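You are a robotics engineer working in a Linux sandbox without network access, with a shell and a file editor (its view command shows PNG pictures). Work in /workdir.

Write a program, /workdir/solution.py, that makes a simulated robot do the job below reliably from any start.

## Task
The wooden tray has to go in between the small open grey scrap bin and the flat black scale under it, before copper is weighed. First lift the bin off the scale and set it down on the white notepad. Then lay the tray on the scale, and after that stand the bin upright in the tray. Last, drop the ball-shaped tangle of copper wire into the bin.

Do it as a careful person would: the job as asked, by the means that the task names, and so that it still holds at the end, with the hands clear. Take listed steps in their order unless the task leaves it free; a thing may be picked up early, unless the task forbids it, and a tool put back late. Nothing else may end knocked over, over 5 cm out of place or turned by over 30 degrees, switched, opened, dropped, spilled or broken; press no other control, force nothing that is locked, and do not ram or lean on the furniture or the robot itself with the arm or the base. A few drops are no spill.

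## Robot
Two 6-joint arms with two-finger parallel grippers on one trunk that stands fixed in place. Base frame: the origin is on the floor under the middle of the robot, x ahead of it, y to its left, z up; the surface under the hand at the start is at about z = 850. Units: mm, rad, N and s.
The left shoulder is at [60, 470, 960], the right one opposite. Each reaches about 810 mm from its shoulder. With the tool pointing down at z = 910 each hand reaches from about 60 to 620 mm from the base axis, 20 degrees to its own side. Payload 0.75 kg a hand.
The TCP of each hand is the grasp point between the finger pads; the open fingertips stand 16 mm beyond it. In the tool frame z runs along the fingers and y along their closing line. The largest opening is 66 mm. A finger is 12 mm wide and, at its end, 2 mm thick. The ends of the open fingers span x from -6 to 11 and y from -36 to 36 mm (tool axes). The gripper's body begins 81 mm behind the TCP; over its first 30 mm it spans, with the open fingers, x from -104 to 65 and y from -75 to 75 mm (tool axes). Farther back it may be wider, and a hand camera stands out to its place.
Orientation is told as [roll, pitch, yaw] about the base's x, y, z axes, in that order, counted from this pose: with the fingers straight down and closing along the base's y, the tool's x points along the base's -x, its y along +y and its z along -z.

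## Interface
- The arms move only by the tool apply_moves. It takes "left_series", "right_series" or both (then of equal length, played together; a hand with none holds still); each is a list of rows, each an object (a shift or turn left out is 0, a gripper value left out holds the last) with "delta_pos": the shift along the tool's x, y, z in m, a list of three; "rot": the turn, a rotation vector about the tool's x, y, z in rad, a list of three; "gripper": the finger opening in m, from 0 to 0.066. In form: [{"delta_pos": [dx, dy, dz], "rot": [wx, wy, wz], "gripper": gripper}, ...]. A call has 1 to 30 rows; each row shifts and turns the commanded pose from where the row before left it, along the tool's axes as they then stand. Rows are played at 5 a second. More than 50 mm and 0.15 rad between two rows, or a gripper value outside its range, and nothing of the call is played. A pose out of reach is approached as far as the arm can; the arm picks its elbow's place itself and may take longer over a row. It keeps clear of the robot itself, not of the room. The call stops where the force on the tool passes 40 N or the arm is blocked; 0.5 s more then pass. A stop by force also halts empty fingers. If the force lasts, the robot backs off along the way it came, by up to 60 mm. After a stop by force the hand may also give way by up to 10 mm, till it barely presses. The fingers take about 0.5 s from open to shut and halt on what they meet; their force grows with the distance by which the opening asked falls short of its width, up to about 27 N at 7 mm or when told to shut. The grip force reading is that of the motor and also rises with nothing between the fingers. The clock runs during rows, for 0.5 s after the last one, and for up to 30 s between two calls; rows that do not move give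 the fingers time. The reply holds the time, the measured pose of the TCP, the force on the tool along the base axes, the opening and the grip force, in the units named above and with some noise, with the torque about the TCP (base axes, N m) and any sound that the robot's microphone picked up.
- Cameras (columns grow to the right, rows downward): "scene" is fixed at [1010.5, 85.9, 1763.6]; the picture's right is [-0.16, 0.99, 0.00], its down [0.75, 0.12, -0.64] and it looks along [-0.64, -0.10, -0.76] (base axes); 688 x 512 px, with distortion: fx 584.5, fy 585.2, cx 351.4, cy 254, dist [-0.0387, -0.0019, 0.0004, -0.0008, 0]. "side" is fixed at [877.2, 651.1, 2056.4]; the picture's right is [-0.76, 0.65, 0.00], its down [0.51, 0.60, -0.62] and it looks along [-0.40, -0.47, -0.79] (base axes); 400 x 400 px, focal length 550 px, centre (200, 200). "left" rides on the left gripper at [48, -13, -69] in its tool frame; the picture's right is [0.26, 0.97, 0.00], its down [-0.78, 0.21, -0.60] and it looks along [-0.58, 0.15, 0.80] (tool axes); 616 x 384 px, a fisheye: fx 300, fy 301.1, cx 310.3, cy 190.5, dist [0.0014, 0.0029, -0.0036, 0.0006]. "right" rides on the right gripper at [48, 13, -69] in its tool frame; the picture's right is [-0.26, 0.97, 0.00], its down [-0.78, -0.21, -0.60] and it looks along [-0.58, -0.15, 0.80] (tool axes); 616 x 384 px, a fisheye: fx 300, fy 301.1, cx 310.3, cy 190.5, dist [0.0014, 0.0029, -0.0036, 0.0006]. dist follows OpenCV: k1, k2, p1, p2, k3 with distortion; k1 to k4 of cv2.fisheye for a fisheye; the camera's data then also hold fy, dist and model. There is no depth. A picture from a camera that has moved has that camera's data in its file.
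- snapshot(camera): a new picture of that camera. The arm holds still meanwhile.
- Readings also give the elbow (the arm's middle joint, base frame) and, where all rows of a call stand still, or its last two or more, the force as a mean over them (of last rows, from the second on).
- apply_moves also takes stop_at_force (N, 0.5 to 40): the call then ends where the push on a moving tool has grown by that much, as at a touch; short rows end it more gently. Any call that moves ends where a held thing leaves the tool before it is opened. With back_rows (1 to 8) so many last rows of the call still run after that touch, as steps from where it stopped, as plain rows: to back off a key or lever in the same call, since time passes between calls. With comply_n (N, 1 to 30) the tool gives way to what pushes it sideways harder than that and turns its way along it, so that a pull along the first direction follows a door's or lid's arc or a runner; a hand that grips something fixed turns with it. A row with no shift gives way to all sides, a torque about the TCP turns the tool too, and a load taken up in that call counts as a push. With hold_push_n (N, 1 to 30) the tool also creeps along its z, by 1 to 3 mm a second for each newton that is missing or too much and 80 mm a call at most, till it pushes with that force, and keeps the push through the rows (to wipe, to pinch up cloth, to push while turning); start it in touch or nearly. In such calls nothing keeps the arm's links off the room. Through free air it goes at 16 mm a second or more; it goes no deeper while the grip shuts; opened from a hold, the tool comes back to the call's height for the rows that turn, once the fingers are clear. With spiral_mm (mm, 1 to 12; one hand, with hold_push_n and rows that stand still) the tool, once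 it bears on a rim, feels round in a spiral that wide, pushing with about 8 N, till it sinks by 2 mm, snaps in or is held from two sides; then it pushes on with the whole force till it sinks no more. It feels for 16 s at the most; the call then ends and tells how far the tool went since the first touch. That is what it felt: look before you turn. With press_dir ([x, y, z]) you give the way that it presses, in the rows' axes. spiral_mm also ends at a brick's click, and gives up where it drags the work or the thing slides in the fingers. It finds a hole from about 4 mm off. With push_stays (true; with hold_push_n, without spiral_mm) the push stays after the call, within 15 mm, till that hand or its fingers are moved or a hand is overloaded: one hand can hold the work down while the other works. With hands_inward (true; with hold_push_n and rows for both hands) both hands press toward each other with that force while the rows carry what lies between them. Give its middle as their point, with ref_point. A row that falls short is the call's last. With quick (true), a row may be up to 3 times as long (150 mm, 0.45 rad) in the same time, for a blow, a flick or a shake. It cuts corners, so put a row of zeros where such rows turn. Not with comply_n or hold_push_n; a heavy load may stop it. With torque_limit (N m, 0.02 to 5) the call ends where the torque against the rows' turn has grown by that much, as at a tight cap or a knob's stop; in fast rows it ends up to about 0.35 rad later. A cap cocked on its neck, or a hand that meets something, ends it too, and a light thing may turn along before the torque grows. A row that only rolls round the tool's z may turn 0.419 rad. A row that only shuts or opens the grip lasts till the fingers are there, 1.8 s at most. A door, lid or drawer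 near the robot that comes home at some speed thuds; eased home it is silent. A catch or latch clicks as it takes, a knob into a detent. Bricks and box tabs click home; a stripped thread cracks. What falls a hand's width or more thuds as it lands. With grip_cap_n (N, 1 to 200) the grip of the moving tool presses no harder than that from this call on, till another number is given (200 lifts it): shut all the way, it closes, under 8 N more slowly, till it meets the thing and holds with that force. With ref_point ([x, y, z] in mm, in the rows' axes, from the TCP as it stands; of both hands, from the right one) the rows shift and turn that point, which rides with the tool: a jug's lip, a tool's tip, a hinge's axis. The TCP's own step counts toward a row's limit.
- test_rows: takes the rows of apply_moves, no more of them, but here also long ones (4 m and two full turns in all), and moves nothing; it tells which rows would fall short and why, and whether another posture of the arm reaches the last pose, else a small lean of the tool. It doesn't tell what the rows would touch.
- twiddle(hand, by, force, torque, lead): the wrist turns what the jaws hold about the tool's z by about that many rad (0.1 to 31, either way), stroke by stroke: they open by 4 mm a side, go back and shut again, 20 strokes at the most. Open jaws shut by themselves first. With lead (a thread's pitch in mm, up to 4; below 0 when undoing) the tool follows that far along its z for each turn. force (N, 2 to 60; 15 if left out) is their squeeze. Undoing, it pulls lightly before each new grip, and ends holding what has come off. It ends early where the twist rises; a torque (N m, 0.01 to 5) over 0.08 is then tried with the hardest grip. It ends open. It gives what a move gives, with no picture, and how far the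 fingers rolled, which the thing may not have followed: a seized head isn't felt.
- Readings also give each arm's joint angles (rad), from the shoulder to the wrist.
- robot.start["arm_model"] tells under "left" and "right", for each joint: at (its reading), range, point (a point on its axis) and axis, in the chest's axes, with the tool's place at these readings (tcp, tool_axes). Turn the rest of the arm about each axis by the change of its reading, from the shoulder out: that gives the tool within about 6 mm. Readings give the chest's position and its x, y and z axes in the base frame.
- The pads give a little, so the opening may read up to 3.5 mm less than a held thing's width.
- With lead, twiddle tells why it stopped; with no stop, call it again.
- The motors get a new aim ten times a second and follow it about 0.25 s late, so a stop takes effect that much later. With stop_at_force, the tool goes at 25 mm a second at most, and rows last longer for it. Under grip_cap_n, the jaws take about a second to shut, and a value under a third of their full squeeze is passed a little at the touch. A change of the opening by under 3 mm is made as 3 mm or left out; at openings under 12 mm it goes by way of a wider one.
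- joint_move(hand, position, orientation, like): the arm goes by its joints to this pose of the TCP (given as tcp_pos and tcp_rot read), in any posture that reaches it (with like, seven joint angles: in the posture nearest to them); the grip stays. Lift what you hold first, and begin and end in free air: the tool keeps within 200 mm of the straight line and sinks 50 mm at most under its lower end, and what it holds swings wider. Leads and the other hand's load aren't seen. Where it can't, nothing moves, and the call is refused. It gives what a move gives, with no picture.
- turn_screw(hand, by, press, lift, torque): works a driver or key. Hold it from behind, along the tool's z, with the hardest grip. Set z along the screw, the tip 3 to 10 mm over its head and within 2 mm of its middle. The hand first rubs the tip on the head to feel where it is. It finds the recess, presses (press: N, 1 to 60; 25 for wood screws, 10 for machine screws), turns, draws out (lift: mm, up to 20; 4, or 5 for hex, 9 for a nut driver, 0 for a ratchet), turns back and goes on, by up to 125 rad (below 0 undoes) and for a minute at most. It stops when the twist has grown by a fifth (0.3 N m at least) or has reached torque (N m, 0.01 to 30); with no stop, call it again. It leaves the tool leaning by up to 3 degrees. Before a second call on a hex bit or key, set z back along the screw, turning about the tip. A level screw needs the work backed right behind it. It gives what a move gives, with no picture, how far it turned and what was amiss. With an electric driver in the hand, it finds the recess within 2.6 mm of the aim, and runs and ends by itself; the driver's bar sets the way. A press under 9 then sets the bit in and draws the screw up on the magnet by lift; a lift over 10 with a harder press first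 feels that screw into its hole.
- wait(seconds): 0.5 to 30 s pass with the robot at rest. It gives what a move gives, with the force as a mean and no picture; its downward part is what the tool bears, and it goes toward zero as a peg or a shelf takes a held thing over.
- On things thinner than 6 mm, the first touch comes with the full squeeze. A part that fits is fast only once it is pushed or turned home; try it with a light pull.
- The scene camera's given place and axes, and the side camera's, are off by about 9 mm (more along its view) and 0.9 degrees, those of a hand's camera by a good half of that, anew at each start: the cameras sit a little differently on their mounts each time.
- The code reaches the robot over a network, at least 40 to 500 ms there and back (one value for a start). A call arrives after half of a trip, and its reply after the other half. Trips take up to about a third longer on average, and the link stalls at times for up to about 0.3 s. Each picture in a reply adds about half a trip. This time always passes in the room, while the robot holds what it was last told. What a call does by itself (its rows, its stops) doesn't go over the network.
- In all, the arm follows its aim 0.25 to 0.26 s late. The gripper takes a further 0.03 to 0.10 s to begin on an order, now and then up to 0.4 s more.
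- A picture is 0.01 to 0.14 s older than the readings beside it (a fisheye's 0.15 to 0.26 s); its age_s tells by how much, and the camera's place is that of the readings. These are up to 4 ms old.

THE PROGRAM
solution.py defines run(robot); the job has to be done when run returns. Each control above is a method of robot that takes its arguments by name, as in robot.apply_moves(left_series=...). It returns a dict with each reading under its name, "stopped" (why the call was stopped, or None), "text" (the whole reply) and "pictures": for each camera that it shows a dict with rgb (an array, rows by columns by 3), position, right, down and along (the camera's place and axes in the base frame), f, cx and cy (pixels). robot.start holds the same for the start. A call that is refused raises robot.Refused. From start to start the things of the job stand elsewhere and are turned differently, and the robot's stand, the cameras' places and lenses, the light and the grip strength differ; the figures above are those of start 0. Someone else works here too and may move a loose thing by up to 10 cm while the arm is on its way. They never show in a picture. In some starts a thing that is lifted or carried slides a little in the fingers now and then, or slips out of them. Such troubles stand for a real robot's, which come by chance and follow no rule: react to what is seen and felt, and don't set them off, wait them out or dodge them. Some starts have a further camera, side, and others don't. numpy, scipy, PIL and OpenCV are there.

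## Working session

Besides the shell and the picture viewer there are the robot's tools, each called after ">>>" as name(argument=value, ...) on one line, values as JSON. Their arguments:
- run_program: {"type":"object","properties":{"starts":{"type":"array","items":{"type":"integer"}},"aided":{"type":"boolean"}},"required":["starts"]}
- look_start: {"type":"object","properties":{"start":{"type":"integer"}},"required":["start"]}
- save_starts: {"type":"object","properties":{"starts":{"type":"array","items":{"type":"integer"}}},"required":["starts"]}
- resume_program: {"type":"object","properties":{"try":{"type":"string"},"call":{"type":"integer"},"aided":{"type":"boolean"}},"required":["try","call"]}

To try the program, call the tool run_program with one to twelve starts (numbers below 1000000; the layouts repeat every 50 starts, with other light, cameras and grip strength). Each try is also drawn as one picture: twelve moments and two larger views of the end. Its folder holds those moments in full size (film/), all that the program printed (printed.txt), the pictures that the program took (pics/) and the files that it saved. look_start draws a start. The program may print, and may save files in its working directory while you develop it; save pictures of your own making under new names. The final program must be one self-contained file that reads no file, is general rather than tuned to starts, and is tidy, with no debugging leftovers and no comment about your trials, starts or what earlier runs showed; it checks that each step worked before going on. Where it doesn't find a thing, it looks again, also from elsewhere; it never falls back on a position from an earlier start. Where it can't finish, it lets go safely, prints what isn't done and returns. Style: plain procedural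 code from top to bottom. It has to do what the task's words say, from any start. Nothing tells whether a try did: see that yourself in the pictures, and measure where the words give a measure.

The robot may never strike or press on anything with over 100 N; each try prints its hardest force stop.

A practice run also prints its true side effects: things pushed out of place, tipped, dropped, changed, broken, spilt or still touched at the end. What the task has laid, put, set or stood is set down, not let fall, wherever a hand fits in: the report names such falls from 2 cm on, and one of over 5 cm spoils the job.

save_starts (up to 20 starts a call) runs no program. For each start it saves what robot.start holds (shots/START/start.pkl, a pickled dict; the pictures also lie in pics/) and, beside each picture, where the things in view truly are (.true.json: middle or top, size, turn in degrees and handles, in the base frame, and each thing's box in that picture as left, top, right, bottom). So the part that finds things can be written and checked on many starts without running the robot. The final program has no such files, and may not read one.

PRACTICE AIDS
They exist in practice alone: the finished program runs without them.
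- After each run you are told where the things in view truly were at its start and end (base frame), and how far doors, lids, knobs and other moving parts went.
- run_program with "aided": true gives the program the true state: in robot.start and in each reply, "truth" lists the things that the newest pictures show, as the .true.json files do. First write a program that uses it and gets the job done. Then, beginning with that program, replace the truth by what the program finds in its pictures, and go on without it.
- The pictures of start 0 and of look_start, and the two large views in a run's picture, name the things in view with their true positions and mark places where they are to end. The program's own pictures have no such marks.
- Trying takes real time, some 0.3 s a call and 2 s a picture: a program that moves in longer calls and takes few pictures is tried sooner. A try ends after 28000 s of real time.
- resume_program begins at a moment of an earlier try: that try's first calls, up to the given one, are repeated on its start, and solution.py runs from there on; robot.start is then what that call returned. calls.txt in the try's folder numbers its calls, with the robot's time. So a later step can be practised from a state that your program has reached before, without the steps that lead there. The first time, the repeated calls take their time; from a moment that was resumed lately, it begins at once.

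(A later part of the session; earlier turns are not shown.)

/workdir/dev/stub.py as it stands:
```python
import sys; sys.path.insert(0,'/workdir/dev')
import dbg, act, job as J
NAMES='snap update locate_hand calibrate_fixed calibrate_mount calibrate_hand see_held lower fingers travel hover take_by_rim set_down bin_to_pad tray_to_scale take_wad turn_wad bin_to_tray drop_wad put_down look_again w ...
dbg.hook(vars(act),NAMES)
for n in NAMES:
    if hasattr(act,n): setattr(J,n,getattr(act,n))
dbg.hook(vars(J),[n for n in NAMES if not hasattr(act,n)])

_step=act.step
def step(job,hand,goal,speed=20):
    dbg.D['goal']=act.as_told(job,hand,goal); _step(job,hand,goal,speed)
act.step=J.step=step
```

```bash
cd /workdir; sed -n 900,1331p solution.py
```

```text
    way_in = level(poses["wad"][:3, 3], bearing(job, poses["wad"][:3, 3])) @ level([-55, 0, 0], 0)
    for along, aside in product((31, 28), range(-36, 37, 4)):
        goal = poses["scale"] @ level([along, aside, 18], np.pi / 2)
        clear = min([9] + [gap("tray", goal, name, poses[name]) for name in (("wad", "bin") if bin_on_pad(job) else ("wad",))])
        options.append((0.2 * abs(aside) + 0.4 * max(0, abs(aside) - 20) - 0.1 * along - 1.5 * clear
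                        - 0.4 * min(20, gap("tray", goal, "wad", way_in)), goal))
    return min(options, key=lambda option: option[0])[1]


def pad_goal(job):
    """On the notepad, as central and as square to it as leaves room for the tray on the scale."""
    pad, tray, options = job["poses"]["pad"], tray_goal(job), []
    away = (pad - tray)[:3, 3] * [1, 1, 0] / norm((pad - tray)[:2, 3])
    for spin, shift in product(np.arange(-30, 91, 5) * DEG, range(0, 41, 5)):
        goal = level(pad[:3, 3] + shift * away + 8 * UP, yaw_of(job["poses"]["scale"]) + spin)
        skew = abs(wrap(yaw_of(goal) - yaw_of(pad), np.pi))
        clear = min(25, gap("tray", tray, "bin", goal), gap("tray", job["poses"]["tray"], "bin", goal))
        options.append((0.5 * shift + 10 * skew + 5 * abs(spin) - clear, goal))
    return min(options, key=lambda option: option[0])[1]


def tray_path(job, goal):
    """Two way points that take the tray low over the table and round what stands there."""
    poses, options = job["poses"], []
    start = pose(poses["tray"], [*poses["tray"][:2, 3], goal[2, 3]])
    rim = SHAPES["tray"]["points"][SHAPES["tray"]["points"][:, 2] == 30]
    for back, first, second in product((0, 25, 50, 75), (0, 0.35, 0.6), (0.6, 0.8, 1)):
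        one, two = between(start, goal, first), between(start, goal, second)
        way = [start, pose(start, [start[0, 3] - back, one[1, 3], goal[2, 3]]),
               pose(goal, [start[0, 3] - back if second < 1 else goal[0, 3], two[1, 3], goal[2, 3]]), goal]
        steps = [between(a, b, share) for a, b in zip(way, way[1:]) for share in (0.25, 0.5, 0.75, 1)]
        crowding = 0
        for frame in steps:
            points = placed(frame, rim)
            clear = [25, *room(job, points)[points[:, 0] > poses["scale"][0, 3]]]
            crowding += 25 - min(clear + [gap("tray", frame, name, poses[name]) for name in ("wad", "bin")])
        worst = max(strain(job, "left", frame @ job["grips"]["tray"]) for frame in steps)
        options.append((worst + 0.5 * crowding + 0.2 * back + first + abs(second - 0.8), way[1:3]))
    return min(options, key=lambda option: option[0])[1]


# ---------------------------------------------------------------- checks

def lies_at(frame, goal, spans):
    """Whether a thing lies level and within these distances of a goal, along the goal's axes."""
    return tilt_of(frame) < 3.5 * DEG and (np.abs(placed(inv(goal), frame[:3, 3])) < spans).all()


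def bin_on_pad(job):
    return lies_at(job["poses"]["bin"], shifted(job["poses"]["pad"], 8 * UP), (50, 50, 8))


def tray_on_scale(job):
    tray, middle = job["poses"]["tray"], job["poses"]["scale"] @ level([36, 0, 18], 0)
    return lies_at(tray, middle, (15, 46, 8)) and abs(tray[:3, 0] @ middle[:3, 0]) < 0.1


def bin_in_tray(job):
    return lies_at(job["poses"]["bin"], job["poses"]["tray"] @ level([0, 0, 8], 0), (14, 26, 9))


def wad_in_bin(job, views):
    """Whether copper shows through the bin's mouth."""
    for view in views:
        camera, mouth = job["poses"][view["name"]], placed(job["poses"]["bin"], np.mgrid[-108:109:4, -64:65:4, 125:126].reshape(3, -1).T)
        if (sample(likeness(view, camera, "wad"), project(view, camera, mouth)) > 0.2).sum() > 25:
            return True
    return False


def still_there(job, views, name):
    frame = job["poses"][name]
    return clear_match(fit(views, job["poses"], [name], {name: (frame[:3, 3], spreads(3, 0, 0, 1))}, 6, 1)[1][name])


def in_reach(job, name, goal):
    """Whether a held thing can be taken to a pose as it lies in the fingers."""
    return strain(job, HAND_FOR[name], goal @ job["grips"][name]) < 75


def holds(job, name):
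    least, most = HELD_OPENINGS[name]
    return least < job["reply"][HAND_FOR[name] + "_grip_width"] < most


def check_grip(job, name):
    if not holds(job, name):
        raise Trouble("the %s is not in the fingers" % name)


def see_held(job, name):
    """Measure how the bin or the tray lies in the hand. Returns the fixed cameras' views."""
    hand = HAND_FOR[name]
    views = snap(job, *job["fixed"], hand)
    check_grip(job, name)
    now = hand_pose(job, hand)
    poses = dict(job["poses"], **{name: now @ inv(job["grips"][name]), hand: now @ job["mount"][hand]})
    free = {name: (now[:3, 3], spreads(5, 8, 6, 3)), hand: (now[:3, 3], spreads(3, 2, 1.5, 1.5))}
    poses, match = fit(views, poses, [name], free, 24, 200)
    if not clear_match(match[name]):
        raise Trouble("the %s is not seen in the hand" % name)
    job["poses"][name], job["grips"][name] = poses[name], inv(poses[name]) @ now
    return views[:-1]


# ---------------------------------------------------------------- handling

def approach(job, name, plan, above=55):
    """Bring the open fingers over a thing, following it if it has been moved. Returns the hand's pose for the grip."""
    hand, poses, height = HAND_FOR[name], job["poses"], TABLE + (200 if bin_in_tray(job) else 125)
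    for _ in range(4):
        before, lie, grip = poses[name], poses["lie"], plan()
        if strain(job, hand, grip) > 110:
            raise Trouble("the %s lies out of reach" % name)
        travel(job, hand, shifted(grip, above * UP), height)
        *views, close = snap(job, *job["fixed"], hand)
        if name == "wad" and job["tumbled"]:
            see_lie(job, views, close)
        if not update(job, views, name):
            raise Trouble("the %s is no longer seen where it was" % name)
        distance, angle = apart(before, poses[name])
        if not locate_hand(job, close):
            travel(job, hand, between(hand_pose(job, hand), parking(hand), 0.4), height)
            locate_hand(job, *snap(job, hand))
        elif distance < 15 and angle < 8 * DEG and poses["lie"] is lie:
            return poses[name] @ inv(before) @ grip
    raise Trouble("the hand does not find its place over the %s" % name)


def shut_on(job, name):
    job["taken from"][name] = job["poses"][name]
    job["grips"][name] = inv(job["poses"][name]) @ hand_pose(job, HAND_FOR[name])
    fingers(job, HAND_FOR[name], 0)
    check_grip(job, name)


def take_by_rim(job, name, goals):
    """Grip a long wall from above, unless the thing is held already. Returns the goal that suits the grip."""
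    hand, poses = HAND_FOR[name], job["poses"]
    if name not in job["grips"]:
        fingers(job, hand, 44)
        grip = approach(job, name, lambda: poses[name] @ rim_grip(job, name, goals)[0])
        if lower(job, hand, grip, -14 if name == "tray" else 0) > 12:
            raise Trouble("the fingers do not get down over the %s's wall" % name)
        shut_on(job, name)
    return min(goals, key=lambda goal: strain(job, hand, shifted(goal, 30 * UP) @ job["grips"][name]) + 8 * apart(poses[name], goal)[1])


def carry(job, name, goal, within=6.0):
    hand = HAND_FOR[name]
    try:
        if in_reach(job, name, goal):
            move(job, hand, goal @ job["grips"][name], within, 40, 10)
    finally:
        job["poses"][name] = hand_pose(job, hand) @ inv(job["grips"][name])
    check_grip(job, name)


def hover(job, name, goal, within):
    """Carry the thing to a pose and correct by sight till it is there. Returns the last views."""
    for _ in range(5):
        carry(job, name, goal, 0.6 * within)
        views = see_held(job, name)
        miss = (job["poses"][name] - goal)[:3, 3] * [1, 1, 0.5]
        if max(norm(miss), 110 * apart(job["poses"][name], goal)[1]) < within or not in_reach(job, name, goal):
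            break
    return views


def lift(job, name, height):
    """Lift a thing straight up; if it slides in the fingers, put it back so that it can be gripped anew."""
    frame, grip = job["poses"][name], job["grips"][name]
    goal = level([*frame[:2, 3], height], yaw_of(frame))
    carry(job, name, goal, 4)
    see_held(job, name)
    if job["grips"][name][2, 3] > grip[2, 3] + 11:
        put_down(job, name)
        raise Trouble("the %s slides in the fingers" % name)
    if not lies_at(job["poses"][name], goal, (10, 10, 7)):
        hover(job, name, goal, 7)


def set_down(job, name, goal, above, within):
    """Line the thing up over its goal, lower it till it bears, see that it sits right and let go."""
    hand, over, origin = HAND_FOR[name], shifted(goal, above * UP), job["taken from"][name]
    hover(job, name, over, within)
    if not in_reach(job, name, over):
        hover(job, name, level([*origin[:2, 3], over[2, 3]], yaw_of(origin)), 8)
        put_down(job, name)
        raise Trouble("the %s has shifted in the fingers and is put back" % name)
    lower(job, hand, goal @ job["grips"][name])
    see_held(job, name)
    if not lies_at(job["poses"][name], goal, (within + 4, within + 4, 12)):
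        raise Trouble("the %s does not come to rest at its goal" % name)
    job["poses"][name] = level([*job["poses"][name][:2, 3], goal[2, 3]], yaw_of(job["poses"][name]))
    del job["grips"][name]
    fingers(job, hand, 34)


def withdraw(job):
    """Note what has slipped out, and take the empty hands up and away."""
    for name in [name for name in job["grips"] if not holds(job, name)]:
        frame = job["poses"][name]
        job["poses"][name] = level([*frame[:2, 3], TABLE if name == "wad" else frame[2, 3] - 25], yaw_of(frame))
        del job["grips"][name]
    for hand in HANDS:
        now = hand_pose(job, hand)
        if hand not in [HAND_FOR[name] for name in job["grips"]]:
            if now[2, 3] < TABLE + 200:
                fingers(job, hand, max(34, job["reply"][hand + "_grip_width"]))
                move(job, hand, shifted(now, 35 * UP - 45 * now[:3, 2]), 15, 30)
            travel(job, hand, parking(hand))


def look_over(job):
    """See where the free things are now. Look again through the hands' cameras, and from elsewhere, for one that is not found."""
    poses = job["poses"]
    views = snap(job, *job["fixed"])
    job["wad in bin"] = "wad" not in job["grips"] and wad_in_bin(job, views)
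    job["tumbled"] = job["tries"][take_wad] > 0 and "wad" not in job["grips"] and not job["wad in bin"]
    if job["tumbled"]:
        see_lie(job, views)
    for name in ("bin", "tray", "wad"):
        if name in job["grips"] or (name == "wad" and job["wad in bin"]):
            continue
        if not update(job, views, name) and not look_again(job, name):
            raise Trouble("the %s is not found" % name)
    job["clutter"] = views[0], clutter_map(views[0], poses)


def look_again(job, name):
    """Search for a thing through the cameras of the empty hands, from several places."""
    for place in ((290, 310), (330, 170), (380, 400)):
        for hand in set(HANDS) - {HAND_FOR[held] for held in job["grips"]}:
            travel(job, hand, tool([place[0], place[1] * (1 if hand == "left" else -1), TABLE + 280], 0, 15 * DEG))
            view, = snap(job, hand)
            locate_hand(job, view)
            job["poses"][hand] = hand_pose(job, hand) @ job["mount"][hand]
            if update(job, [view], name):
                return True
    return False


# ---------------------------------------------------------------- the steps

def bin_to_pad(job):
    poses = job["poses"]
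    height = max(TABLE + 42, poses["tray"][2, 3] + 44 if gap("tray", poses["tray"], "bin", poses["bin"]) < -20 else 0)
    take_by_rim(job, "bin", [pad_goal(job)])
    lift(job, "bin", height)
    above = height - TABLE - 8
    on_the_way = between(poses["bin"], shifted(pad_goal(job), above * UP), 0.35)
    for _ in range(2):
        update(job, hover(job, "bin", on_the_way, 14), "pad")
        goal = pad_goal(job)
        if still_there(job, hover(job, "bin", shifted(goal, above * UP), 14), "pad"):
            break
    set_down(job, "bin", goal, above, 7)


def tray_to_scale(job):
    poses = job["poses"]
    if "wad" in job["grips"]:
        put_down(job, "wad")
        return
    if "tray" not in job["grips"] and gap("tray", poses["tray"], "scale", poses["scale"]) > 0:
        views, before = snap(job, *job["fixed"]), poses["scale"]
        if not update(job, views, "scale") and not look_again(job, "scale"):
            raise Trouble("the scale is not found")
        if lies_at(poses["scale"], before, (12, 12, 5)) and apart(poses["scale"], before)[1] < 4 * DEG:
            poses["scale"] = before
    goal = tray_goal(job)
    goal = take_by_rim(job, "tray", [goal, goal @ level([0, 0, 0], np.pi)])
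    lift(job, "tray", goal[2, 3] + 22)
    for way in tray_path(job, shifted(goal, 22 * UP)):
        views = hover(job, "tray", way, 12)
    set_down(job, "tray", goal, 22, 4)


def turn_wad(job):
    """Twist the wad under the resting fingertips so that the fingers fit round it."""
    poses = job["poses"]
    fingers(job, "left", 66)
    for _ in range(3):
        angle = twist_angle(job)
        if not angle:
            return
        start = approach(job, "wad", lambda: twist_pose(job, angle)[1], 32)
        move(job, "left", shifted(start, 24 * UP), 3)
        press = 12 if lower(job, "left", start, -6) > -4 else 4
        now, middle = reading(job, "left"), as_told(job, "left", poses["wad"])[:3, 3]
        play(job, "left", [now] + [twisted(now, [0, 0, -press, 0, 0, part], middle) for part in np.linspace(0, angle, 12)])
        poses["wad"] = poses["wad"] @ level([0, 0, 0], angle)
        now = hand_pose(job, "left")
        move(job, "left", pose(now, [*now[:2, 3], TABLE + 102]), 6)
        if not update(job, snap(job, *job["fixed"]), "wad"):
            raise Trouble("the wad is not seen after the twist")


def take_wad(job):
    fingers(job, "left", 66)
    grip = approach(job, "wad", lambda: wad_grip(job)[1])
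    move(job, "left", shifted(grip, 50 * UP), 3)
    if lower(job, "left", grip, 0, 8) > 12:
        raise Trouble("the fingers do not get down round the wad")
    shut_on(job, "wad")
    now = hand_pose(job, "left")
    way = [shifted(now, 20 * UP), shifted(now, 65 * UP) @ pose(turn([0, -10 * DEG, 0]), [0, 0, 0])]
    if not bin_in_tray(job):
        rest = waiting_pose(job)
        way += [shifted(rest, 40 * UP), rest]
    for frame in way:
        carry(job, "wad", frame @ inv(job["grips"]["wad"]), 8)


def bin_to_tray(job):
    poses = job["poses"]
    goal = level(poses["tray"][:3, 3] + 8 * UP, yaw_of(poses["tray"]))
    goal = take_by_rim(job, "bin", [goal, goal @ level([0, 0, 0], np.pi)])
    lift(job, "bin", goal[2, 3] + 38)
    update(job, hover(job, "bin", between(poses["bin"], shifted(goal, 38 * UP), 0.4), 12), "tray")
    goal = nearer_end(level(poses["tray"][:3, 3] + 8 * UP, yaw_of(poses["tray"])), goal)
    set_down(job, "bin", goal, 38, 3)


def drop_wad(job):
    (over, mouth, goal), before = drop_path(job), job["poses"]["bin"]
    travel(job, "left", over, over[2, 3])
    job["poses"]["wad"] = hand_pose(job, "left") @ inv(job["grips"]["wad"])
    if update(job, snap(job, *job["fixed"]), "bin") and apart(before, job["poses"]["bin"])[0] > 15:
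        raise Trouble("the bin has been moved")
    check_grip(job, "wad")
    move(job, "left", mouth, 8)
    lower(job, "left", goal, 0)
    job["poses"]["wad"] = shifted(job["poses"]["bin"], 5 * UP)
    for _ in range(4):
        fingers(job, "left", 66)
        if fingers(job, "left", 30) < 40:
            break


def put_down(job, name):
    """Lower a held thing straight down till it bears, and let go."""
    hand = HAND_FOR[name]
    frame = hand_pose(job, hand) @ inv(job["grips"][name])
    lower(job, hand, pose(frame, [*frame[:2, 3], TABLE]) @ job["grips"][name])
    job["poses"][name] = hand_pose(job, hand) @ inv(job["grips"].pop(name))
    fingers(job, hand, 66 if name == "wad" else 34)


def next_step(job):
    """The step that is due, or None. The wad is picked up before the bin comes back and stands in the way."""
    tries, lying = job["tries"], "wad" not in job["grips"] and not job["wad in bin"]
    if not tray_on_scale(job) and not bin_on_pad(job):
        return bin_to_pad
    if lying and tries[turn_wad] < 3 + tries[take_wad] and twist_angle(job):
        return turn_wad
    if not tray_on_scale(job):
        return tray_to_scale
    if lying and (tries[take_wad] < 4 or bin_in_tray(job)):
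        return take_wad
    if not bin_in_tray(job):
        return bin_to_tray
    return drop_wad if "wad" in job["grips"] else None


def begin(robot):
    start = robot.start
    job = {"robot": robot, "reply": start, "poses": {}, "grips": {}, "taken from": {}, "mount": {}, "tries": Counter(),
           "fixed": [name for name in ("scene", "side") if name in start["pictures"]],
           "error": {hand: np.eye(4) for hand in HANDS}, "sightings": {hand: [] for hand in HANDS},
           "shoulder": {hand: np.add(start["chest position"], start["arm_model"][hand]["point"][1]) for hand in HANDS}}
    job["told mount"] = {hand: inv(reading(job, hand)) @ make_view(hand, start["pictures"][hand], None)["told"] for hand in HANDS}
    return job


def calibrate(job):
    calibrate_fixed(job)
    for hand in HANDS:
        calibrate_hand(job, hand)
    poses = job["poses"]
    for name in HEIGHTS:
        if name not in poses and not look_again(job, name):
            raise Trouble("the %s is not found" % name)
    poses["scale"] = nearer_end(poses["bin"] @ level([-20, 0, -18], 0), np.eye(4))
    job["free place"] = poses["tray"]


def work(job):
    """Look, do the step that is due, and so on. Returns whether the last look showed the job done."""
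    task, troubles = None, Counter()
    while sum(troubles.values()) < 16 and max(troubles.values(), default=0) < 6 and job["tries"][task] < 10:
        try:
            withdraw(job)
            if "scale" not in job["poses"]:
                calibrate(job)
            if not {"bin", "tray"} & set(job["grips"]):
                look_over(job)
                task = next_step(job)
            if task is None:
                return True
            job["tries"][task] += 1
            task(job)
        except (Trouble, job["robot"].Refused) as trouble:
            print("Trouble:", trouble)
            troubles[str(trouble)] += 1
    return False


def give_up(job):
    """Put down what is held, take the hands clear and say what is not done."""
    for name in [*job["grips"], None]:
        try:
            put_down(job, name) if name else withdraw(job)
        except (Trouble, job["robot"].Refused) as trouble:
            print("Trouble:", trouble)
    known = "scale" in job["poses"]
    laid = known and tray_on_scale(job)
    for words, done in (("set the bin on the notepad", laid or known and bin_on_pad(job)),
                        ("lay the tray on the scale", laid),
                        ("stand the bin in the tray", laid and bin_in_tray(job)),
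                        ("drop the copper wad into the bin", job.get("wad in bin"))):
        if not done:
            print("Not done:", words)


def run(robot):
    job = begin(robot)
    if work(job):
        print("The job is done.")
    else:
        give_up(job)
```

>>> run_program(starts=[40,41,42,43,44,45,46,47,48,49], aided=false)

```text
start 40: the program ran to its end; ended at 434 s after 300 calls; force stops 0; side effects: none; picture: runs/051_start40/film.png
truly, at the start (base frame, mm): parts bin middle [460.0, -10.0, 931.0], turned 90.0 degrees; notepad middle [354.0, -241.0, 854.0], turned -151.0 degrees; wooden tray middle [390.0, 254.0, 865.0], turned 92.0 degrees; kitchen scale pan top [458.0, -10.0, 868.0], turned -90.0 degrees; wooden tray top [390.0, 254.0, 858.0], turned 92.0 degrees; tangled copper wad middle [642.0, 113.0, 886.0], turned -162.0 degrees; parts bin top [460.0, -10.0, 873.0], turned 90.0 degrees; kitchen scale middle [440.0, -10.0, 859.0], turned -90.0 degrees; steel rule middle [624.0, -514.0, 851.0], turned 122.0 degrees
truly, at the end (base frame, mm): parts bin middle [470.0, -15.0, 938.0], turned 180.0 degrees; notepad middle [354.0, -241.0, 854.0], turned -151.0 degrees; wooden tray middle [471.0, -18.0, 883.0], turned 90.0 degrees; kitchen scale pan top [458.0, -10.0, 868.0], turned -90.0 degrees; wooden tray top [471.0, -18.0, 876.0], turned 90.0 degrees; tangled copper wad middle [446.0, -8.0, 910.0], turned -99.0 degrees; parts bin top [470.0, -15.0, 880.0], turned 180.0 degrees; kitchen scale tare button middle [354.0, -65.0, 869.0], slid to -0.0 (shut 0.0, open 2.0); varnish tin lid middle [600.0, -260.0, 857.0], turned 90.0 degrees; copper wire hank middle [622.0, 290.0, 858.0], turned 42.0 degrees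; kitchen scale middle [440.0, -10.0, 859.0], turned -90.0 degrees; green scrap carton middle [674.0, 354.0, 915.0], turned 51.0 degrees
truly, parts that move: kitchen scale tare button slides from 0 (shut) to 2 (open) mm: -0 at the start, -0 to -0 on the way, -0 at the end; small red pliers handle turns from 0 (shut) to 32 (open) degrees: 0 at the start, 0 to 0 on the way, 0 at the end
The job is done.

start 41: the program ran to its end; ended at 166 s after 110 calls; force stops 48, the hardest at 40 N; side effects: none; picture: runs/051_start41/film.png
truly, at the start (base frame, mm): parts bin middle [460.0, 90.0, 931.0], turned 90.0 degrees; notepad middle [417.0, -131.0, 854.0], turned -108.0 degrees; wooden tray middle [399.0, 413.0, 865.0], turned -82.0 degrees; kitchen scale pan top [458.0, 90.0, 868.0], turned -90.0 degrees; wooden tray top [399.0, 413.0, 858.0], turned -82.0 degrees; tangled copper wad middle [654.0, 144.0, 886.0], turned 1.0 degrees; parts bin top [460.0, 90.0, 873.0], turned 90.0 degrees; kitchen scale middle [440.0, 90.0, 859.0], turned -90.0 degrees; steel rule middle [624.0, -414.0, 851.0], turned 122.0 degrees
truly, at the end (base frame, mm): parts bin middle [447.0, -30.0, 928.0], turned 72.0 degrees; notepad middle [417.0, -131.0, 854.0], turned -108.0 degrees; wooden tray middle [399.0, 413.0, 865.0], turned -82.0 degrees; kitchen scale pan top [458.0, 90.0, 868.0], turned -90.0 degrees; wooden tray top [399.0, 413.0, 858.0], turned -82.0 degrees; tangled copper wad middle [654.0, 144.0, 886.0], turned 1.0 degrees; parts bin top [447.0, -25.0, 870.0], turned 72.0 degrees; kitchen scale middle [440.0, 90.0, 859.0], turned -90.0 degrees; varnish tin lid middle [600.0, -160.0, 857.0], turned 90.0 degrees; spliced lead middle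 [600.0, 30.0, 853.0], turned 102.0 degrees; copper wire hank middle [622.0, 390.0, 858.0], turned 42.0 degrees
Trouble: the right hand does not get to its place
Trouble: the right hand does not get to its place
Trouble: the right hand does not get to its place
Trouble: the right hand does not get to its place
Trouble: the right hand does not get to its place
Trouble: the right hand does not get to its place
Trouble: the right hand does not get to its place
Not done: set the bin on the notepad
Not done: lay the tray on the scale
Not done: stand the bin in the tray
Not done: drop the copper wad into the bin

start 42: the program ran to its end; ended at 450 s after 293 calls; force stops 2, the hardest at 40 N; side effects: none; picture: runs/051_start42/film.png
truly, at the start (base frame, mm): parts bin middle [460.0, -10.0, 931.0], turned 90.0 degrees; notepad middle [365.0, -228.0, 854.0], turned -95.0 degrees; wooden tray middle [406.0, 263.0, 865.0], turned 95.0 degrees; kitchen scale pan top [458.0, -10.0, 868.0], turned -90.0 degrees; wooden tray top [406.0, 263.0, 858.0], turned 95.0 degrees; tangled copper wad middle [650.0, 67.0, 886.0], turned -9.0 degrees; parts bin top [460.0, -10.0, 873.0], turned 90.0 degrees; kitchen scale middle [440.0, -10.0, 859.0], turned -90.0 degrees; steel rule middle [624.0, -514.0, 851.0], turned 122.0 degrees
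truly, at the end (base frame, mm): parts bin middle [466.0, -11.0, 938.0], turned 179.0 degrees; notepad middle [365.0, -228.0, 854.0], turned -95.0 degrees; wooden tray middle [467.0, -11.0, 883.0], turned 90.0 degrees; tangled copper wad middle [466.0, 20.0, 916.0], turned -17.0 degrees; kitchen scale tare button middle [354.0, -65.0, 869.0], slid to -0.0 (shut 0.0, open 2.0); varnish tin lid middle [600.0, -260.0, 857.0], turned 90.0 degrees; copper wire hank middle [622.0, 290.0, 858.0], turned 42.0 degrees; kitchen scale middle [440.0, -10.0, 859.0], turned -90.0 degrees; green scrap carton middle [674.0, 354.0, 915.0], turned 51.0 degrees
truly, parts that move: kitchen scale tare button slides from 0 (shut) to 2 (open) mm: -0 at the start, -0 to -0 on the way, -0 at the end; small red pliers handle turns from 0 (shut) to 32 (open) degrees: 0 at the start, 0 to 0 on the way, 0 at the end
The job is done.

start 43: the program ran to its end; ended at 578 s after 369 calls; force stops 0; side effects: none; picture: runs/051_start43/film.png
truly, at the start (base frame, mm): parts bin middle [460.0, 40.0, 931.0], turned 90.0 degrees; notepad middle [358.0, -253.0, 854.0], turned -92.0 degrees; wooden tray middle [378.0, 314.0, 865.0], turned 105.0 degrees; kitchen scale pan top [458.0, 40.0, 868.0], turned -90.0 degrees; wooden tray top [378.0, 314.0, 858.0], turned 105.0 degrees; tangled copper wad middle [637.0, 156.0, 886.0], turned -179.0 degrees; parts bin top [460.0, 40.0, 873.0], turned 90.0 degrees; kitchen scale middle [440.0, 40.0, 859.0], turned -90.0 degrees; steel rule middle [624.0, -464.0, 851.0], turned 122.0 degrees
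truly, at the end (base frame, mm): parts bin middle [470.0, 25.0, 938.0], turned -180.0 degrees; notepad middle [358.0, -253.0, 854.0], turned -92.0 degrees; wooden tray middle [469.0, 23.0, 883.0], turned 90.0 degrees; tangled copper wad middle [485.0, 52.0, 916.0], turned -145.0 degrees; kitchen scale tare button middle [354.0, -15.0, 869.0], slid to -0.0 (shut 0.0, open 2.0); kitchen scale middle [440.0, 40.0, 859.0], turned -90.0 degrees; varnish tin lid middle [600.0, -210.0, 857.0], turned 90.0 degrees; copper wire hank middle [622.0, 340.0, 858.0], turned 42.0 degrees; green scrap carton middle [674.0, 404.0, 915.0], turned 51.0 degrees
truly, parts that move: kitchen scale tare button slides from 0 (shut) to 2 (open) mm: -0 at the start, -0 to -0 on the way, -0 at the end; small red pliers handle turns from 0 (shut) to 32 (open) degrees: 0 at the start, 0 to 0 on the way, 0 at the end
Trouble: the bin slides in the fingers
Trouble: the right arm stopped in row 4 (right hand): the held thing left the tool; the commanded pose is now the measured one
The job is done.

start 44: the program ran to its end; ended at 399 s after 266 calls; force stops 0; side effects: none; picture: runs/051_start44/film.png
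truly, at the start (base frame, mm): parts bin middle [460.0, -10.0, 931.0], turned 90.0 degrees; notepad middle [369.0, -275.0, 854.0], turned 88.0 degrees; wooden tray middle [372.0, 237.0, 865.0], turned 178.0 degrees; kitchen scale pan top [458.0, -10.0, 868.0], turned -90.0 degrees; wooden tray top [372.0, 237.0, 858.0], turned 178.0 degrees; tangled copper wad middle [620.0, 120.0, 886.0], turned 90.0 degrees; parts bin top [460.0, -10.0, 873.0], turned 90.0 degrees; kitchen scale middle [440.0, -10.0, 859.0], turned -90.0 degrees
truly, at the end (base frame, mm): parts bin middle [466.0, -37.0, 938.0], turned -180.0 degrees; notepad middle [369.0, -275.0, 854.0], turned 88.0 degrees; wooden tray middle [468.0, -35.0, 883.0], turned 90.0 degrees; kitchen scale pan top [458.0, -10.0, 868.0], turned -90.0 degrees; tangled copper wad middle [457.0, 22.0, 916.0], turned 55.0 degrees; parts bin top [466.0, -37.0, 880.0], turned -180.0 degrees; kitchen scale tare button middle [354.0, -65.0, 869.0], slid to -0.0 (shut 0.0, open 2.0); varnish tin lid middle [600.0, -260.0, 857.0], turned 90.0 degrees; copper wire hank middle [622.0, 290.0, 858.0], turned 42.0 degrees; kitchen scale middle [440.0, -10.0, 859.0], turned -90.0 degrees; green scrap carton middle [674.0, 354.0, 915.0], turned 51.0 degrees
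truly, parts that move: kitchen scale tare button slides from 0 (shut) to 2 (open) mm: -0 at the start, -0 to -0 on the way, -0 at the end; small red pliers handle turns from 0 (shut) to 32 (open) degrees: 0 at the start, 0 to 0 on the way, 0 at the end
The job is done.

start 45: the program ran to its end; ended at 428 s after 262 calls; force stops 0; side effects: none; picture: runs/051_start45/film.png
truly, at the start (base frame, mm): parts bin middle [510.0, -10.0, 931.0], turned 90.0 degrees; notepad middle [407.0, -289.0, 854.0], turned 103.0 degrees; wooden tray middle [428.0, 269.0, 865.0], turned 97.0 degrees; kitchen scale pan top [508.0, -10.0, 868.0], turned -90.0 degrees; wooden tray top [428.0, 269.0, 858.0], turned 97.0 degrees; tangled copper wad middle [660.0, 136.0, 886.0], turned -75.0 degrees; parts bin top [510.0, -10.0, 873.0], turned 90.0 degrees; kitchen scale middle [490.0, -10.0, 859.0], turned -90.0 degrees
truly, at the end (base frame, mm): parts bin middle [516.0, -27.0, 938.0], turned -179.0 degrees; notepad middle [407.0, -289.0, 854.0], turned 103.0 degrees; wooden tray middle [519.0, -29.0, 883.0], turned 91.0 degrees; kitchen scale pan top [508.0, -10.0, 868.0], turned -90.0 degrees; wooden tray top [519.0, -29.0, 876.0], turned 91.0 degrees; tangled copper wad middle [522.0, 40.0, 910.0], turned 21.0 degrees; parts bin top [516.0, -27.0, 880.0], turned -179.0 degrees; kitchen scale tare button middle [404.0, -65.0, 869.0], slid to -0.0 (shut 0.0, open 2.0)
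truly, parts that move: kitchen scale tare button slides from 0 (shut) to 2 (open) mm: -0 at the start, -0 to -0 on the way, -0 at the end; small red pliers handle turns from 0 (shut) to 32 (open) degrees: 0 at the start, 0 to 0 on the way, 0 at the end
The job is done.

start 46: the program ran to its end; ended at 471 s after 309 calls; force stops 0; side effects: none; picture: runs/051_start46/film.png
truly, at the start (base frame, mm): parts bin middle [510.0, 40.0, 931.0], turned 90.0 degrees; notepad middle [416.0, -194.0, 854.0], turned 152.0 degrees; wooden tray middle [417.0, 300.0, 865.0], turned 173.0 degrees; kitchen scale pan top [508.0, 40.0, 868.0], turned -90.0 degrees; wooden tray top [417.0, 300.0, 858.0], turned 173.0 degrees; tangled copper wad middle [644.0, 190.0, 886.0], turned -79.0 degrees; parts bin top [510.0, 40.0, 873.0], turned 90.0 degrees; kitchen scale middle [490.0, 40.0, 859.0], turned -90.0 degrees
truly, at the end (base frame, mm): parts bin middle [517.0, 19.0, 938.0], turned -180.0 degrees; notepad middle [416.0, -194.0, 854.0], turned 152.0 degrees; wooden tray middle [521.0, 20.0, 883.0], turned 90.0 degrees; tangled copper wad middle [511.0, 7.0, 910.0], turned 137.0 degrees; kitchen scale tare button middle [404.0, -15.0, 869.0], slid to -0.0 (shut 0.0, open 2.0); kitchen scale middle [490.0, 40.0, 859.0], turned -90.0 degrees
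truly, parts that move: kitchen scale tare button slides from 0 (shut) to 2 (open) mm: 1.1 at the start, -0 to 1.3 on the way, -0 at the end; small red pliers handle turns from 0 (shut) to 32 (open) degrees: 0 at the start, 0 to 0 on the way, 0 at the end
The job is done.

start 47: the program ran to its end; ended at 684 s after 456 calls; force stops 0; side effects: none; picture: runs/051_start47/film.png
truly, at the start (base frame, mm): parts bin middle [510.0, 40.0, 931.0], turned 90.0 degrees; notepad middle [444.0, -192.0, 854.0], turned -78.0 degrees; wooden tray middle [438.0, 292.0, 865.0], turned 90.0 degrees; kitchen scale pan top [508.0, 40.0, 868.0], turned -90.0 degrees; wooden tray top [438.0, 292.0, 858.0], turned 89.0 degrees; tangled copper wad middle [678.0, 186.0, 886.0], turned 127.0 degrees; parts bin top [510.0, 40.0, 873.0], turned 90.0 degrees; kitchen scale middle [490.0, 40.0, 859.0], turned -90.0 degrees
truly, at the end (base frame, mm): parts bin middle [514.0, 38.0, 938.0], turned -175.0 degrees; notepad middle [444.0, -192.0, 854.0], turned -78.0 degrees; wooden tray middle [522.0, 39.0, 883.0], turned 91.0 degrees; tangled copper wad middle [526.0, 62.0, 916.0], turned -105.0 degrees; kitchen scale tare button middle [404.0, -15.0, 869.0], slid to -0.0 (shut 0.0, open 2.0); kitchen scale middle [490.0, 40.0, 859.0], turned -90.0 degrees
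truly, parts that move: kitchen scale tare button slides from 0 (shut) to 2 (open) mm: -0 at the start, -0 to -0 on the way, -0 at the end; small red pliers handle turns from 0 (shut) to 32 (open) degrees: 0 at the start, 0 to 0 on the way, 0 at the end
Trouble: the bin slides in the fingers
Trouble: the right arm stopped in row 1 (right hand): the held thing left the tool; the commanded pose is now the measured one
Trouble: the left arm stopped in row 3 (left hand): the held thing left the tool; the commanded pose is now the measured one
The job is done.

start 48: the program ran to its end; ended at 438 s after 306 calls; force stops 0; side effects: none; picture: runs/051_start48/film.png
truly, at the start (base frame, mm): parts bin middle [460.0, -10.0, 931.0], turned 90.0 degrees; notepad middle [404.0, -249.0, 854.0], turned 71.0 degrees; wooden tray middle [402.0, 286.0, 865.0], turned 99.0 degrees; kitchen scale pan top [458.0, -10.0, 868.0], turned -90.0 degrees; wooden tray top [402.0, 286.0, 858.0], turned 99.0 degrees; tangled copper wad middle [620.0, 120.0, 886.0], turned 90.0 degrees; parts bin top [460.0, -10.0, 873.0], turned 90.0 degrees; kitchen scale middle [440.0, -10.0, 859.0], turned -90.0 degrees; steel rule middle [624.0, -514.0, 851.0], turned 122.0 degrees
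truly, at the end (base frame, mm): parts bin middle [461.0, -30.0, 938.0], turned 179.0 degrees; notepad middle [404.0, -249.0, 854.0], turned 71.0 degrees; wooden tray middle [464.0, -31.0, 883.0], turned 90.0 degrees; tangled copper wad middle [484.0, 6.0, 916.0], turned 56.0 degrees; kitchen scale tare button middle [354.0, -65.0, 869.0], slid to -0.0 (shut 0.0, open 2.0); varnish tin lid middle [600.0, -260.0, 857.0], turned 90.0 degrees; copper wire hank middle [622.0, 290.0, 858.0], turned 42.0 degrees; kitchen scale middle [440.0, -10.0, 859.0], turned -90.0 degrees; green scrap carton middle [674.0, 354.0, 915.0], turned 51.0 degrees
truly, parts that move: kitchen scale tare button slides from 0 (shut) to 2 (open) mm: -0 at the start, -0 to -0 on the way, -0 at the end; small red pliers handle turns from 0 (shut) to 32 (open) degrees: 0 at the start, 0 to 0 on the way, 0 at the end
Trouble: the right arm stopped in row 4 (right hand): the held thing left the tool; the commanded pose is now the measured one
The job is done.

start 49: the program ran to its end; ended at 406 s after 272 calls; force stops 0; side effects: none; picture: runs/051_start49/film.png
truly, at the start (base frame, mm): parts bin middle [460.0, -10.0, 931.0], turned 90.0 degrees; notepad middle [434.0, -305.0, 854.0], turned -1.0 degrees; wooden tray middle [363.0, 256.0, 865.0], turned 93.0 degrees; kitchen scale pan top [458.0, -10.0, 868.0], turned -90.0 degrees; wooden tray top [363.0, 256.0, 858.0], turned 93.0 degrees; tangled copper wad middle [637.0, 88.0, 886.0], turned 19.0 degrees; parts bin top [460.0, -10.0, 873.0], turned 90.0 degrees; kitchen scale middle [440.0, -10.0, 859.0], turned -90.0 degrees; steel rule middle [624.0, -514.0, 851.0], turned 122.0 degrees
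truly, at the end (base frame, mm): parts bin middle [468.0, -33.0, 938.0], turned -179.0 degrees; notepad middle [434.0, -305.0, 854.0], turned -1.0 degrees; wooden tray middle [472.0, -31.0, 883.0], turned 90.0 degrees; tangled copper wad middle [447.0, -31.0, 910.0], turned 59.0 degrees; kitchen scale tare button middle [354.0, -65.0, 869.0], slid to -0.0 (shut 0.0, open 2.0); varnish tin lid middle [600.0, -260.0, 857.0], turned 90.0 degrees; copper wire hank middle [622.0, 290.0, 858.0], turned 42.0 degrees; kitchen scale middle [440.0, -10.0, 859.0], turned -90.0 degrees; green scrap carton middle [674.0, 354.0, 915.0], turned 51.0 degrees
truly, parts that move: kitchen scale tare button slides from 0 (shut) to 2 (open) mm: -0 at the start, -0 to -0 on the way, -0 at the end; small red pliers handle turns from 0 (shut) to 32 (open) degrees: 0 at the start, 0 to 0 on the way, 0 at the end
The job is done.
```

View /workdir/runs/051_start41/film.png

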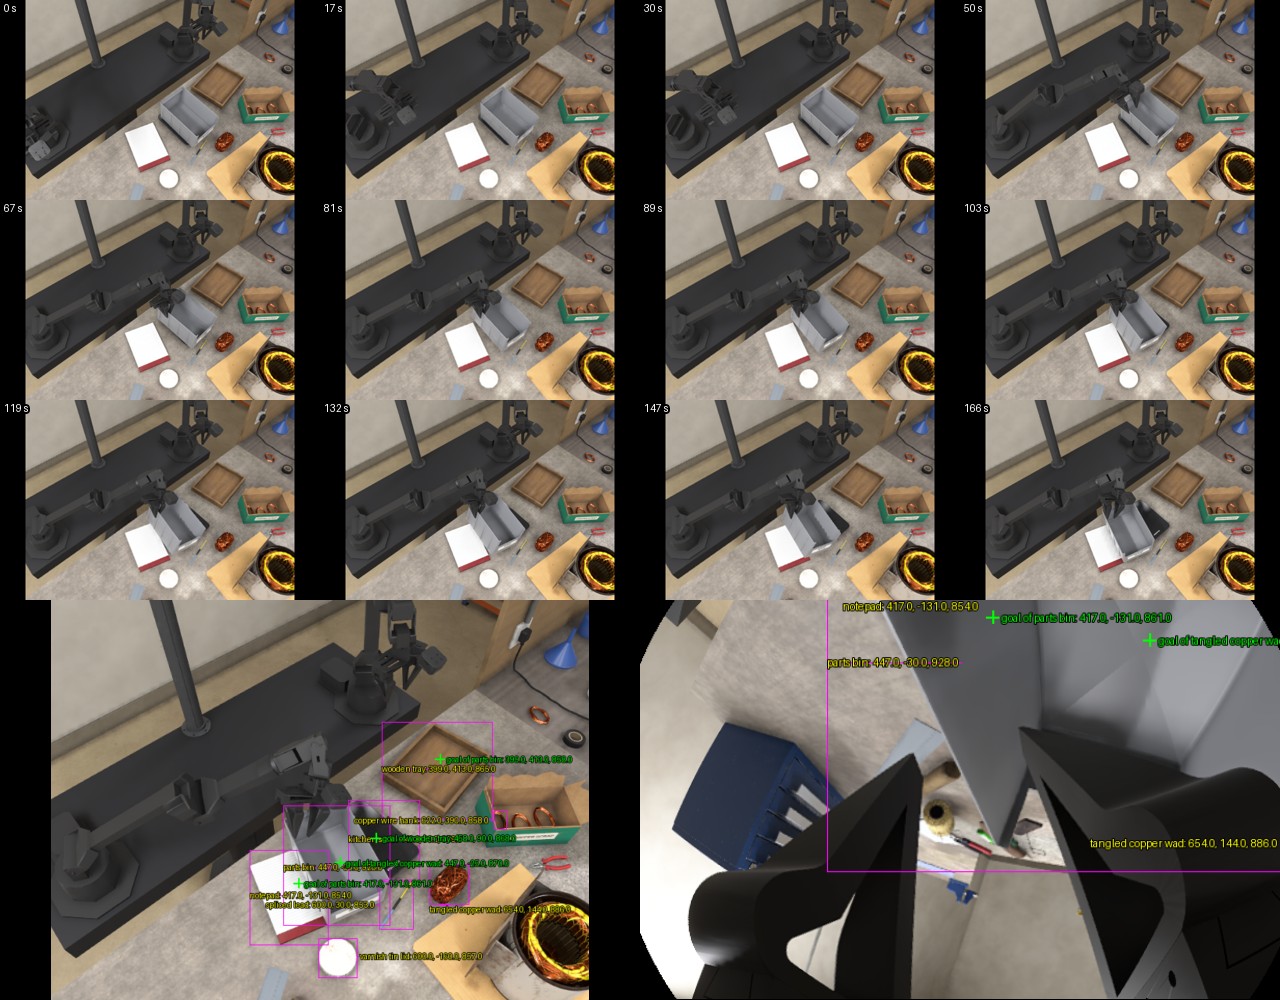

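```bash
cd /workdir; ls runs/051_start41 runs/051_start41/pics | head -60; cut -c1-330 runs/051_start41/calls.txt | sed -n 1,75p
```

```text
runs/051_start41:
calls.txt
film
film.png
pics
printed.txt
solution.py

runs/051_start41/pics:
000_left.json
000_left.png
000_right.json
000_right.png
000_scene.json
000_scene.png
000_side.json
000_side.png
006_scene.json
006_scene.png
007_side.json
007_side.png
011_left.json
011_left.png
015_right.json
015_right.png
017_scene.json
017_scene.png
018_side.json
018_side.png
026_scene.json
026_scene.png
027_side.json
027_side.png
028_right.json
028_right.png
037_scene.json
037_scene.png
038_side.json
038_side.png
039_right.json
039_right.png
041_scene.json
041_scene.png
042_side.json
042_side.png
043_right.json
043_right.png
054_scene.json
054_scene.png
055_side.json
055_side.png
056_right.json
056_right.png
064_scene.json
064_scene.png
065_side.json
065_side.png
066_right.json
066_right.png
073_scene.json
1 1.4 s apply_moves
2 3.0 s apply_moves
3 4.6 s apply_moves
4 5.9 s wait
5 6.3 s snapshot
6 6.8 s snapshot
7 16.8 s apply_moves
8 18.1 s wait
9 18.4 s snapshot
10 24.7 s apply_moves
11 26.0 s wait
12 26.4 s snapshot
13 29.5 s wait
14 29.8 s snapshot
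15 30.3 s snapshot
16 41.9 s apply_moves
17 43.8 s apply_moves
18 45.8 s apply_moves
19 48.1 s apply_moves
20 49.4 s wait
21 49.8 s snapshot
22 50.3 s snapshot
23 50.9 s snapshot
24 57.8 s apply_moves
25 59.8 s apply_moves
26 61.4 s apply_moves
27 63.0 s apply_moves
28 64.8 s apply_moves
29 66.2 s wait
30 66.5 s snapshot
31 67.0 s snapshot
32 67.5 s snapshot
33 69.3 s wait
34 69.7 s snapshot
35 70.2 s snapshot
36 70.7 s snapshot
37 72.8 s apply_moves
38 74.2 s apply_moves
39 75.7 s apply_moves
40 77.1 s apply_moves
41 78.6 s apply_moves
42 80.0 s apply_moves
43 81.5 s apply_moves
44 82.8 s wait
45 83.1 s snapshot
46 83.6 s snapshot
47 84.1 s snapshot
48 86.0 s apply_moves
49 87.5 s apply_moves
50 88.9 s apply_moves
51 90.5 s apply_moves
52 92.0 s apply_moves
53 93.3 s wait
54 93.6 s snapshot
55 94.1 s snapshot
56 94.7 s snapshot
57 96.8 s apply_moves
58 98.2 s apply_moves
59 99.8 s apply_moves
60 101.2 s apply_moves
61 102.7 s wait
62 103.0 s snapshot
63 103.5 s snapshot
64 104.1 s snapshot
65 106.1 s apply_moves
66 107.6 s apply_moves
67 109.1 s apply_moves
68 110.8 s apply_moves
69 112.2 s wait
70 112.7 s snapshot
71 113.2 s snapshot
72 113.7 s snapshot
73 115.7 s apply_moves
74 117.5 s apply_moves
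75 119.1 s apply_moves
```

```bash
cd /workdir; cat dev/main_stub.py; echo ------; ls dev; echo -----; cat dev/build.py; echo ----; cat dev/main.py 2>/dev/null | head -150
```

```text
import sys; sys.path.insert(0,'/workdir/dev')
from stub import *
def run(robot):
    J.run(dbg.Spy(robot))
------
__pycache__
a.jpg
act.py
act_v1.py
act_v3.py
act_v4.py
act_v5.py
b.jpg
build.py
built.py
built_048.py
cache
cal.pkl
cams.pkl
carton.py
col.py
common.py
dbg.py
dims.py
dims2.py
fing.py
fing2.py
hand.pkl
hand.py
held.pkl
herr.pkl
inject.py
jf.py
jf2.py
jf3.py
jf4.py
job.py
job_v1.py
job_v2.py
job_v3.py
job_v4.py
job_v5.py
lay.py
m0.jpg
m1.jpg
m2.jpg
m3.jpg
main_stub.py
mono_stub.py
mot.py
mounts.pkl
mounts2.pkl
see.py
see_v3.py
see_v4.py
see_v5.py
show.py
stub.py
sumlog.py
t1.py
t10.py
t11.py
t12.py
t13.py
t14.py
t15.py
t16.py
t17.py
t18.py
t19.py
t2.py
t20.py
t21.py
t22.py
t23.py
t24.py
t25.py
t26.py
t27.py
t28.py
t29.py
t3.py
t30.pkl
t30.py
t31.py
t32.pkl
t32.py
t33.py
t34.py
t35.py
t36.py
t37.py
t38.py
t39.py
t4.py
t40.py
t41.py
t42.py
t43.py
t44.py
t45.py
t46.py
t47.py
t48.py
t49.py
t5.py
t50.py
t6.py
t7.py
t8.py
t9.py
tst.py
tw.py
v1.py
vis0.py
wadx.py
wplan.py
-----
import re
parts=[open('/workdir/dev/%s.py'%n).read() for n in('see','act','job')]
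parts=[re.sub(r'^from (see|act|collections) import .*\n','',p,flags=re.M).strip('\n') for p in parts]
head='''"""Put the tray between the scrap bin and the scale, then drop the copper wad into the bin.

The things are found by fitting their edges to the fixed cameras' pictures, and each hand is located among them
through its own camera. The right hand carries the bin, the left one the tray and the wad. After every step the
program looks again and picks the step that is due, so a thing that was moved or has slipped is fetched anew.
"""
from collections import Counter
'''
s=head+'\n\n\n'.join(parts)+'\n'
open('/workdir/solution.py','w').write(s); open('/workdir/dev/built.py','w').write(s)
print(s.count('\n'),'lines; longest',max(map(len,s.split('\n'))))
----
```

```bash
cd /workdir; cat dev/dbg.py; echo -----; cat dev/stub.py; cp solution.py dev/built_051.py; cp dev/main_stub.py solution.py
```

```text
"""development hooks: log calls, compare with truth, keep views"""
import pickle, sys, time, numpy as np
from see import *
np.set_printoptions(precision=1,suppress=True,linewidth=200)
D=dict(truth={},n=0,looks=[])
def log(*a):
    with open('dbg.txt','a') as f: print(*a,file=f)
def tp(t,n):
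    off=dict(bin=-90,tray=0,pad=90,scale=90,wad=90)[n]; return np.array(t['centre']),t['yaw']+off,t['tilt']
NM={'parts bin':'bin','wooden tray':'tray','notepad':'pad','kitchen scale':'scale','tangled copper wad':'wad'}
MID=dict(bin=62.8,tray=15,pad=4,scale=9,wad=36)
def compare(job,names=None):
    T=D['truth']; o=''
    if 'G' not in D and all(n in T and n in job['poses'] for n in('bin','tray','pad')):
        A=np.array([placed(job['poses'][n],MID[n]*UP) for n in('bin','tray','pad')]); B=np.array([T[n]['centre'] for n in('bin','tray','pad')],float); a,b=A-A.mean(0),B-B.mean(0)
        R=turn(np.arctan2(np.cross(a,b)[:,2].sum(),(a*b)[:,:2].sum())*UP); D['G']=pose(R,B.mean(0)-R@A.mean(0))
    for n in names or job['poses']:
        if n not in MID or n not in job['poses']: continue
        F=job['poses'][n]; o+=f' | {n} {placed(F,MID[n]*UP)} y{yaw_of(F)/DEG:.1f} t{tilt_of(F)/DEG:.1f}'
        if n in T and 'G' in D:
            c,y,t=tp(T[n],n); F=D['G']@F; o+=f' (e {placed(F,MID[n]*UP)-c} {wrap(yaw_of(F)/DEG-y,180):.0f} T{t})'
    return o
class Spy:
    def __init__(s,r): s.r=r; s.start=r.start; s.Refused=r.Refused; s.job=None
    def __getattr__(s,k):
        def call(**kw):
            r=getattr(s.r,k)(**kw); D['n']+=1
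            for t in r.get('truth',[]) if k=='snapshot' else []:
                if t['name'] in NM and 'centre' in t: D['truth'][NM[t['name']]]=t
                if t['name'] not in NM or t['name']=='kitchen scale':
                    key=(t['name'],) if 'hank' not in t['name'] else None; c=np.array(t.get('centre',[0,0,0]),float)
                    if key and norm(D.setdefault(key,c)-c)>2.5: log('* moved',t['name'],c-D[key]); D[key]=c
            if k=='apply_moves' and s.job:
                h=[x for x in kw if x.endswith('_series')][0][:-7]; rows=kw[h+'_series']
                from act import reading,pressure
                a=reading(s.job,h); a0=a[:3,3].copy()
                for w in rows: a=a@pose(turn(w.get('rot',[0,0,0])),1000*np.array(w.get('delta_pos',[0,0,0])))
                extra=[l for l in r['text'].split('\n') if l.split(':')[0] not in r and not l.startswith('stops so far')]
                log(f"  #{D['n']} t{r['t']} {h[0]} n{len(rows)} {np.array(r[h+'_tcp_pos'])} {np.degrees(r[h+'_tcp_rot'])} cmd {a[:3,3]-a0} miss {r[h+'_tcp_pos']-D.pop('goal',a)[:3,3]} p{pressure(dict(s.job,reply=r),h):.1f} g{r[h+'_grip_width']}/{r[h+'_finger_force']:.0f} F{np.round(r[h+'_force']).astype(int)}",*extra)
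            return r
        return call
def hook(G,names):
    for nm in names:
        if nm not in G: continue
        def mk(nm,f):
            def w(job,*a,**k):
                if isinstance(job['robot'],Spy): job['robot'].job=job
                args=[x if isinstance(x,(str,int,float)) else x['name'] if isinstance(x,dict) and 'name' in x else x[:3,3] if getattr(x,'shape',0)==(4,4) else '.' for x in a]
                if nm not in('update','locate_hand','snap','calibrate_mount'): log('>',nm,*args)
                before={n:p.copy() for n,p in job.get('poses',{}).items()}; eb=dict(job['error'])
                try: r=f(job,*a,**k)
                except Exception as e: log('!',nm,repr(e)[:300]); raise
                if nm=='snap':
                    D['looks'].append(dict(n=D['n'],views=[{k:x for k,x in v.items() if k not in('log','copper')} for v in r],truth=dict(D['truth']),job={k:(dict(x) if isinstance(x,dict) else x) for k,x in job.items() if k not in('robot','tries')}))
                    D['looks'][-1]['job']['reply'].pop('pictures',None); pickle.dump(D['looks'][-1],open('look%03d.pkl'%D['n'],'wb')); log('  snap',D['n'],*a)
                elif nm=='locate_hand':
                    h=a[0]['name']; e=job['error'][h]; log('< hand',h,r,e[:3,3],angles(e)/DEG,'by',(e-eb[h])[:3,3])
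                elif nm in('update','calibrate_fixed','see_held','look_close'):
                    log('<',nm,r if isinstance(r,(bool,np.bool_)) else job['grips'][a[0]][:3,3] if nm=='see_held' else '',compare(job,[x for x in a if isinstance(x,str) and x in MID] or None))
                elif isinstance(r,(bool,float,np.floating,np.bool_)): log('<',nm,r)
                return r
            return w
        G[nm]=mk(nm,G[nm])
def save(job):
    pickle.dump((D['n'],D.get('G'),{k:v for k,v in job.items() if k not in('robot','reply','tries')}),open('job.pkl','wb'))
def resume(robot,folder):
    D['n'],G,job=pickle.load(open('/workdir/runs/%s/job.pkl'%folder,'rb'))
    if G is not None: D['G']=G
    job['robot']=Spy(robot); job['robot'].job=job; job['reply']=robot.start; job['tries']=__import__('collections').Counter()
    return job
def from_look(robot,folder,n):
    L=pickle.load(open('/workdir/runs/%s/look%03d.pkl'%(folder,n),'rb')); job=L['job']; D['n']=n; D['G']=np.eye(4)
    job['robot']=Spy(robot); job['robot'].job=job; job['reply']=robot.start; job['tries']=__import__('collections').Counter()
    job['poses'].setdefault('lie',LIES[0])
    st=pickle.load(open('/workdir/shots/%s/start.pkl'%(int(folder.split('start')[1])%50),'rb')); job['robot'].start=st
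    return job
-----
import sys; sys.path.insert(0,'/workdir/dev')
import dbg, act, job as J
NAMES='snap update locate_hand calibrate_fixed calibrate_mount calibrate_hand see_held lower fingers travel hover take_by_rim set_down bin_to_pad tray_to_scale take_wad turn_wad bin_to_tray drop_wad put_down look_again wad_in_bin'.split()
dbg.hook(vars(act),NAMES)
for n in NAMES:
    if hasattr(act,n): setattr(J,n,getattr(act,n))
dbg.hook(vars(J),[n for n in NAMES if not hasattr(act,n)])

_step=act.step
def step(job,hand,goal,speed=20):
    dbg.D['goal']=act.as_told(job,hand,goal); _step(job,hand,goal,speed)
act.step=J.step=step
```

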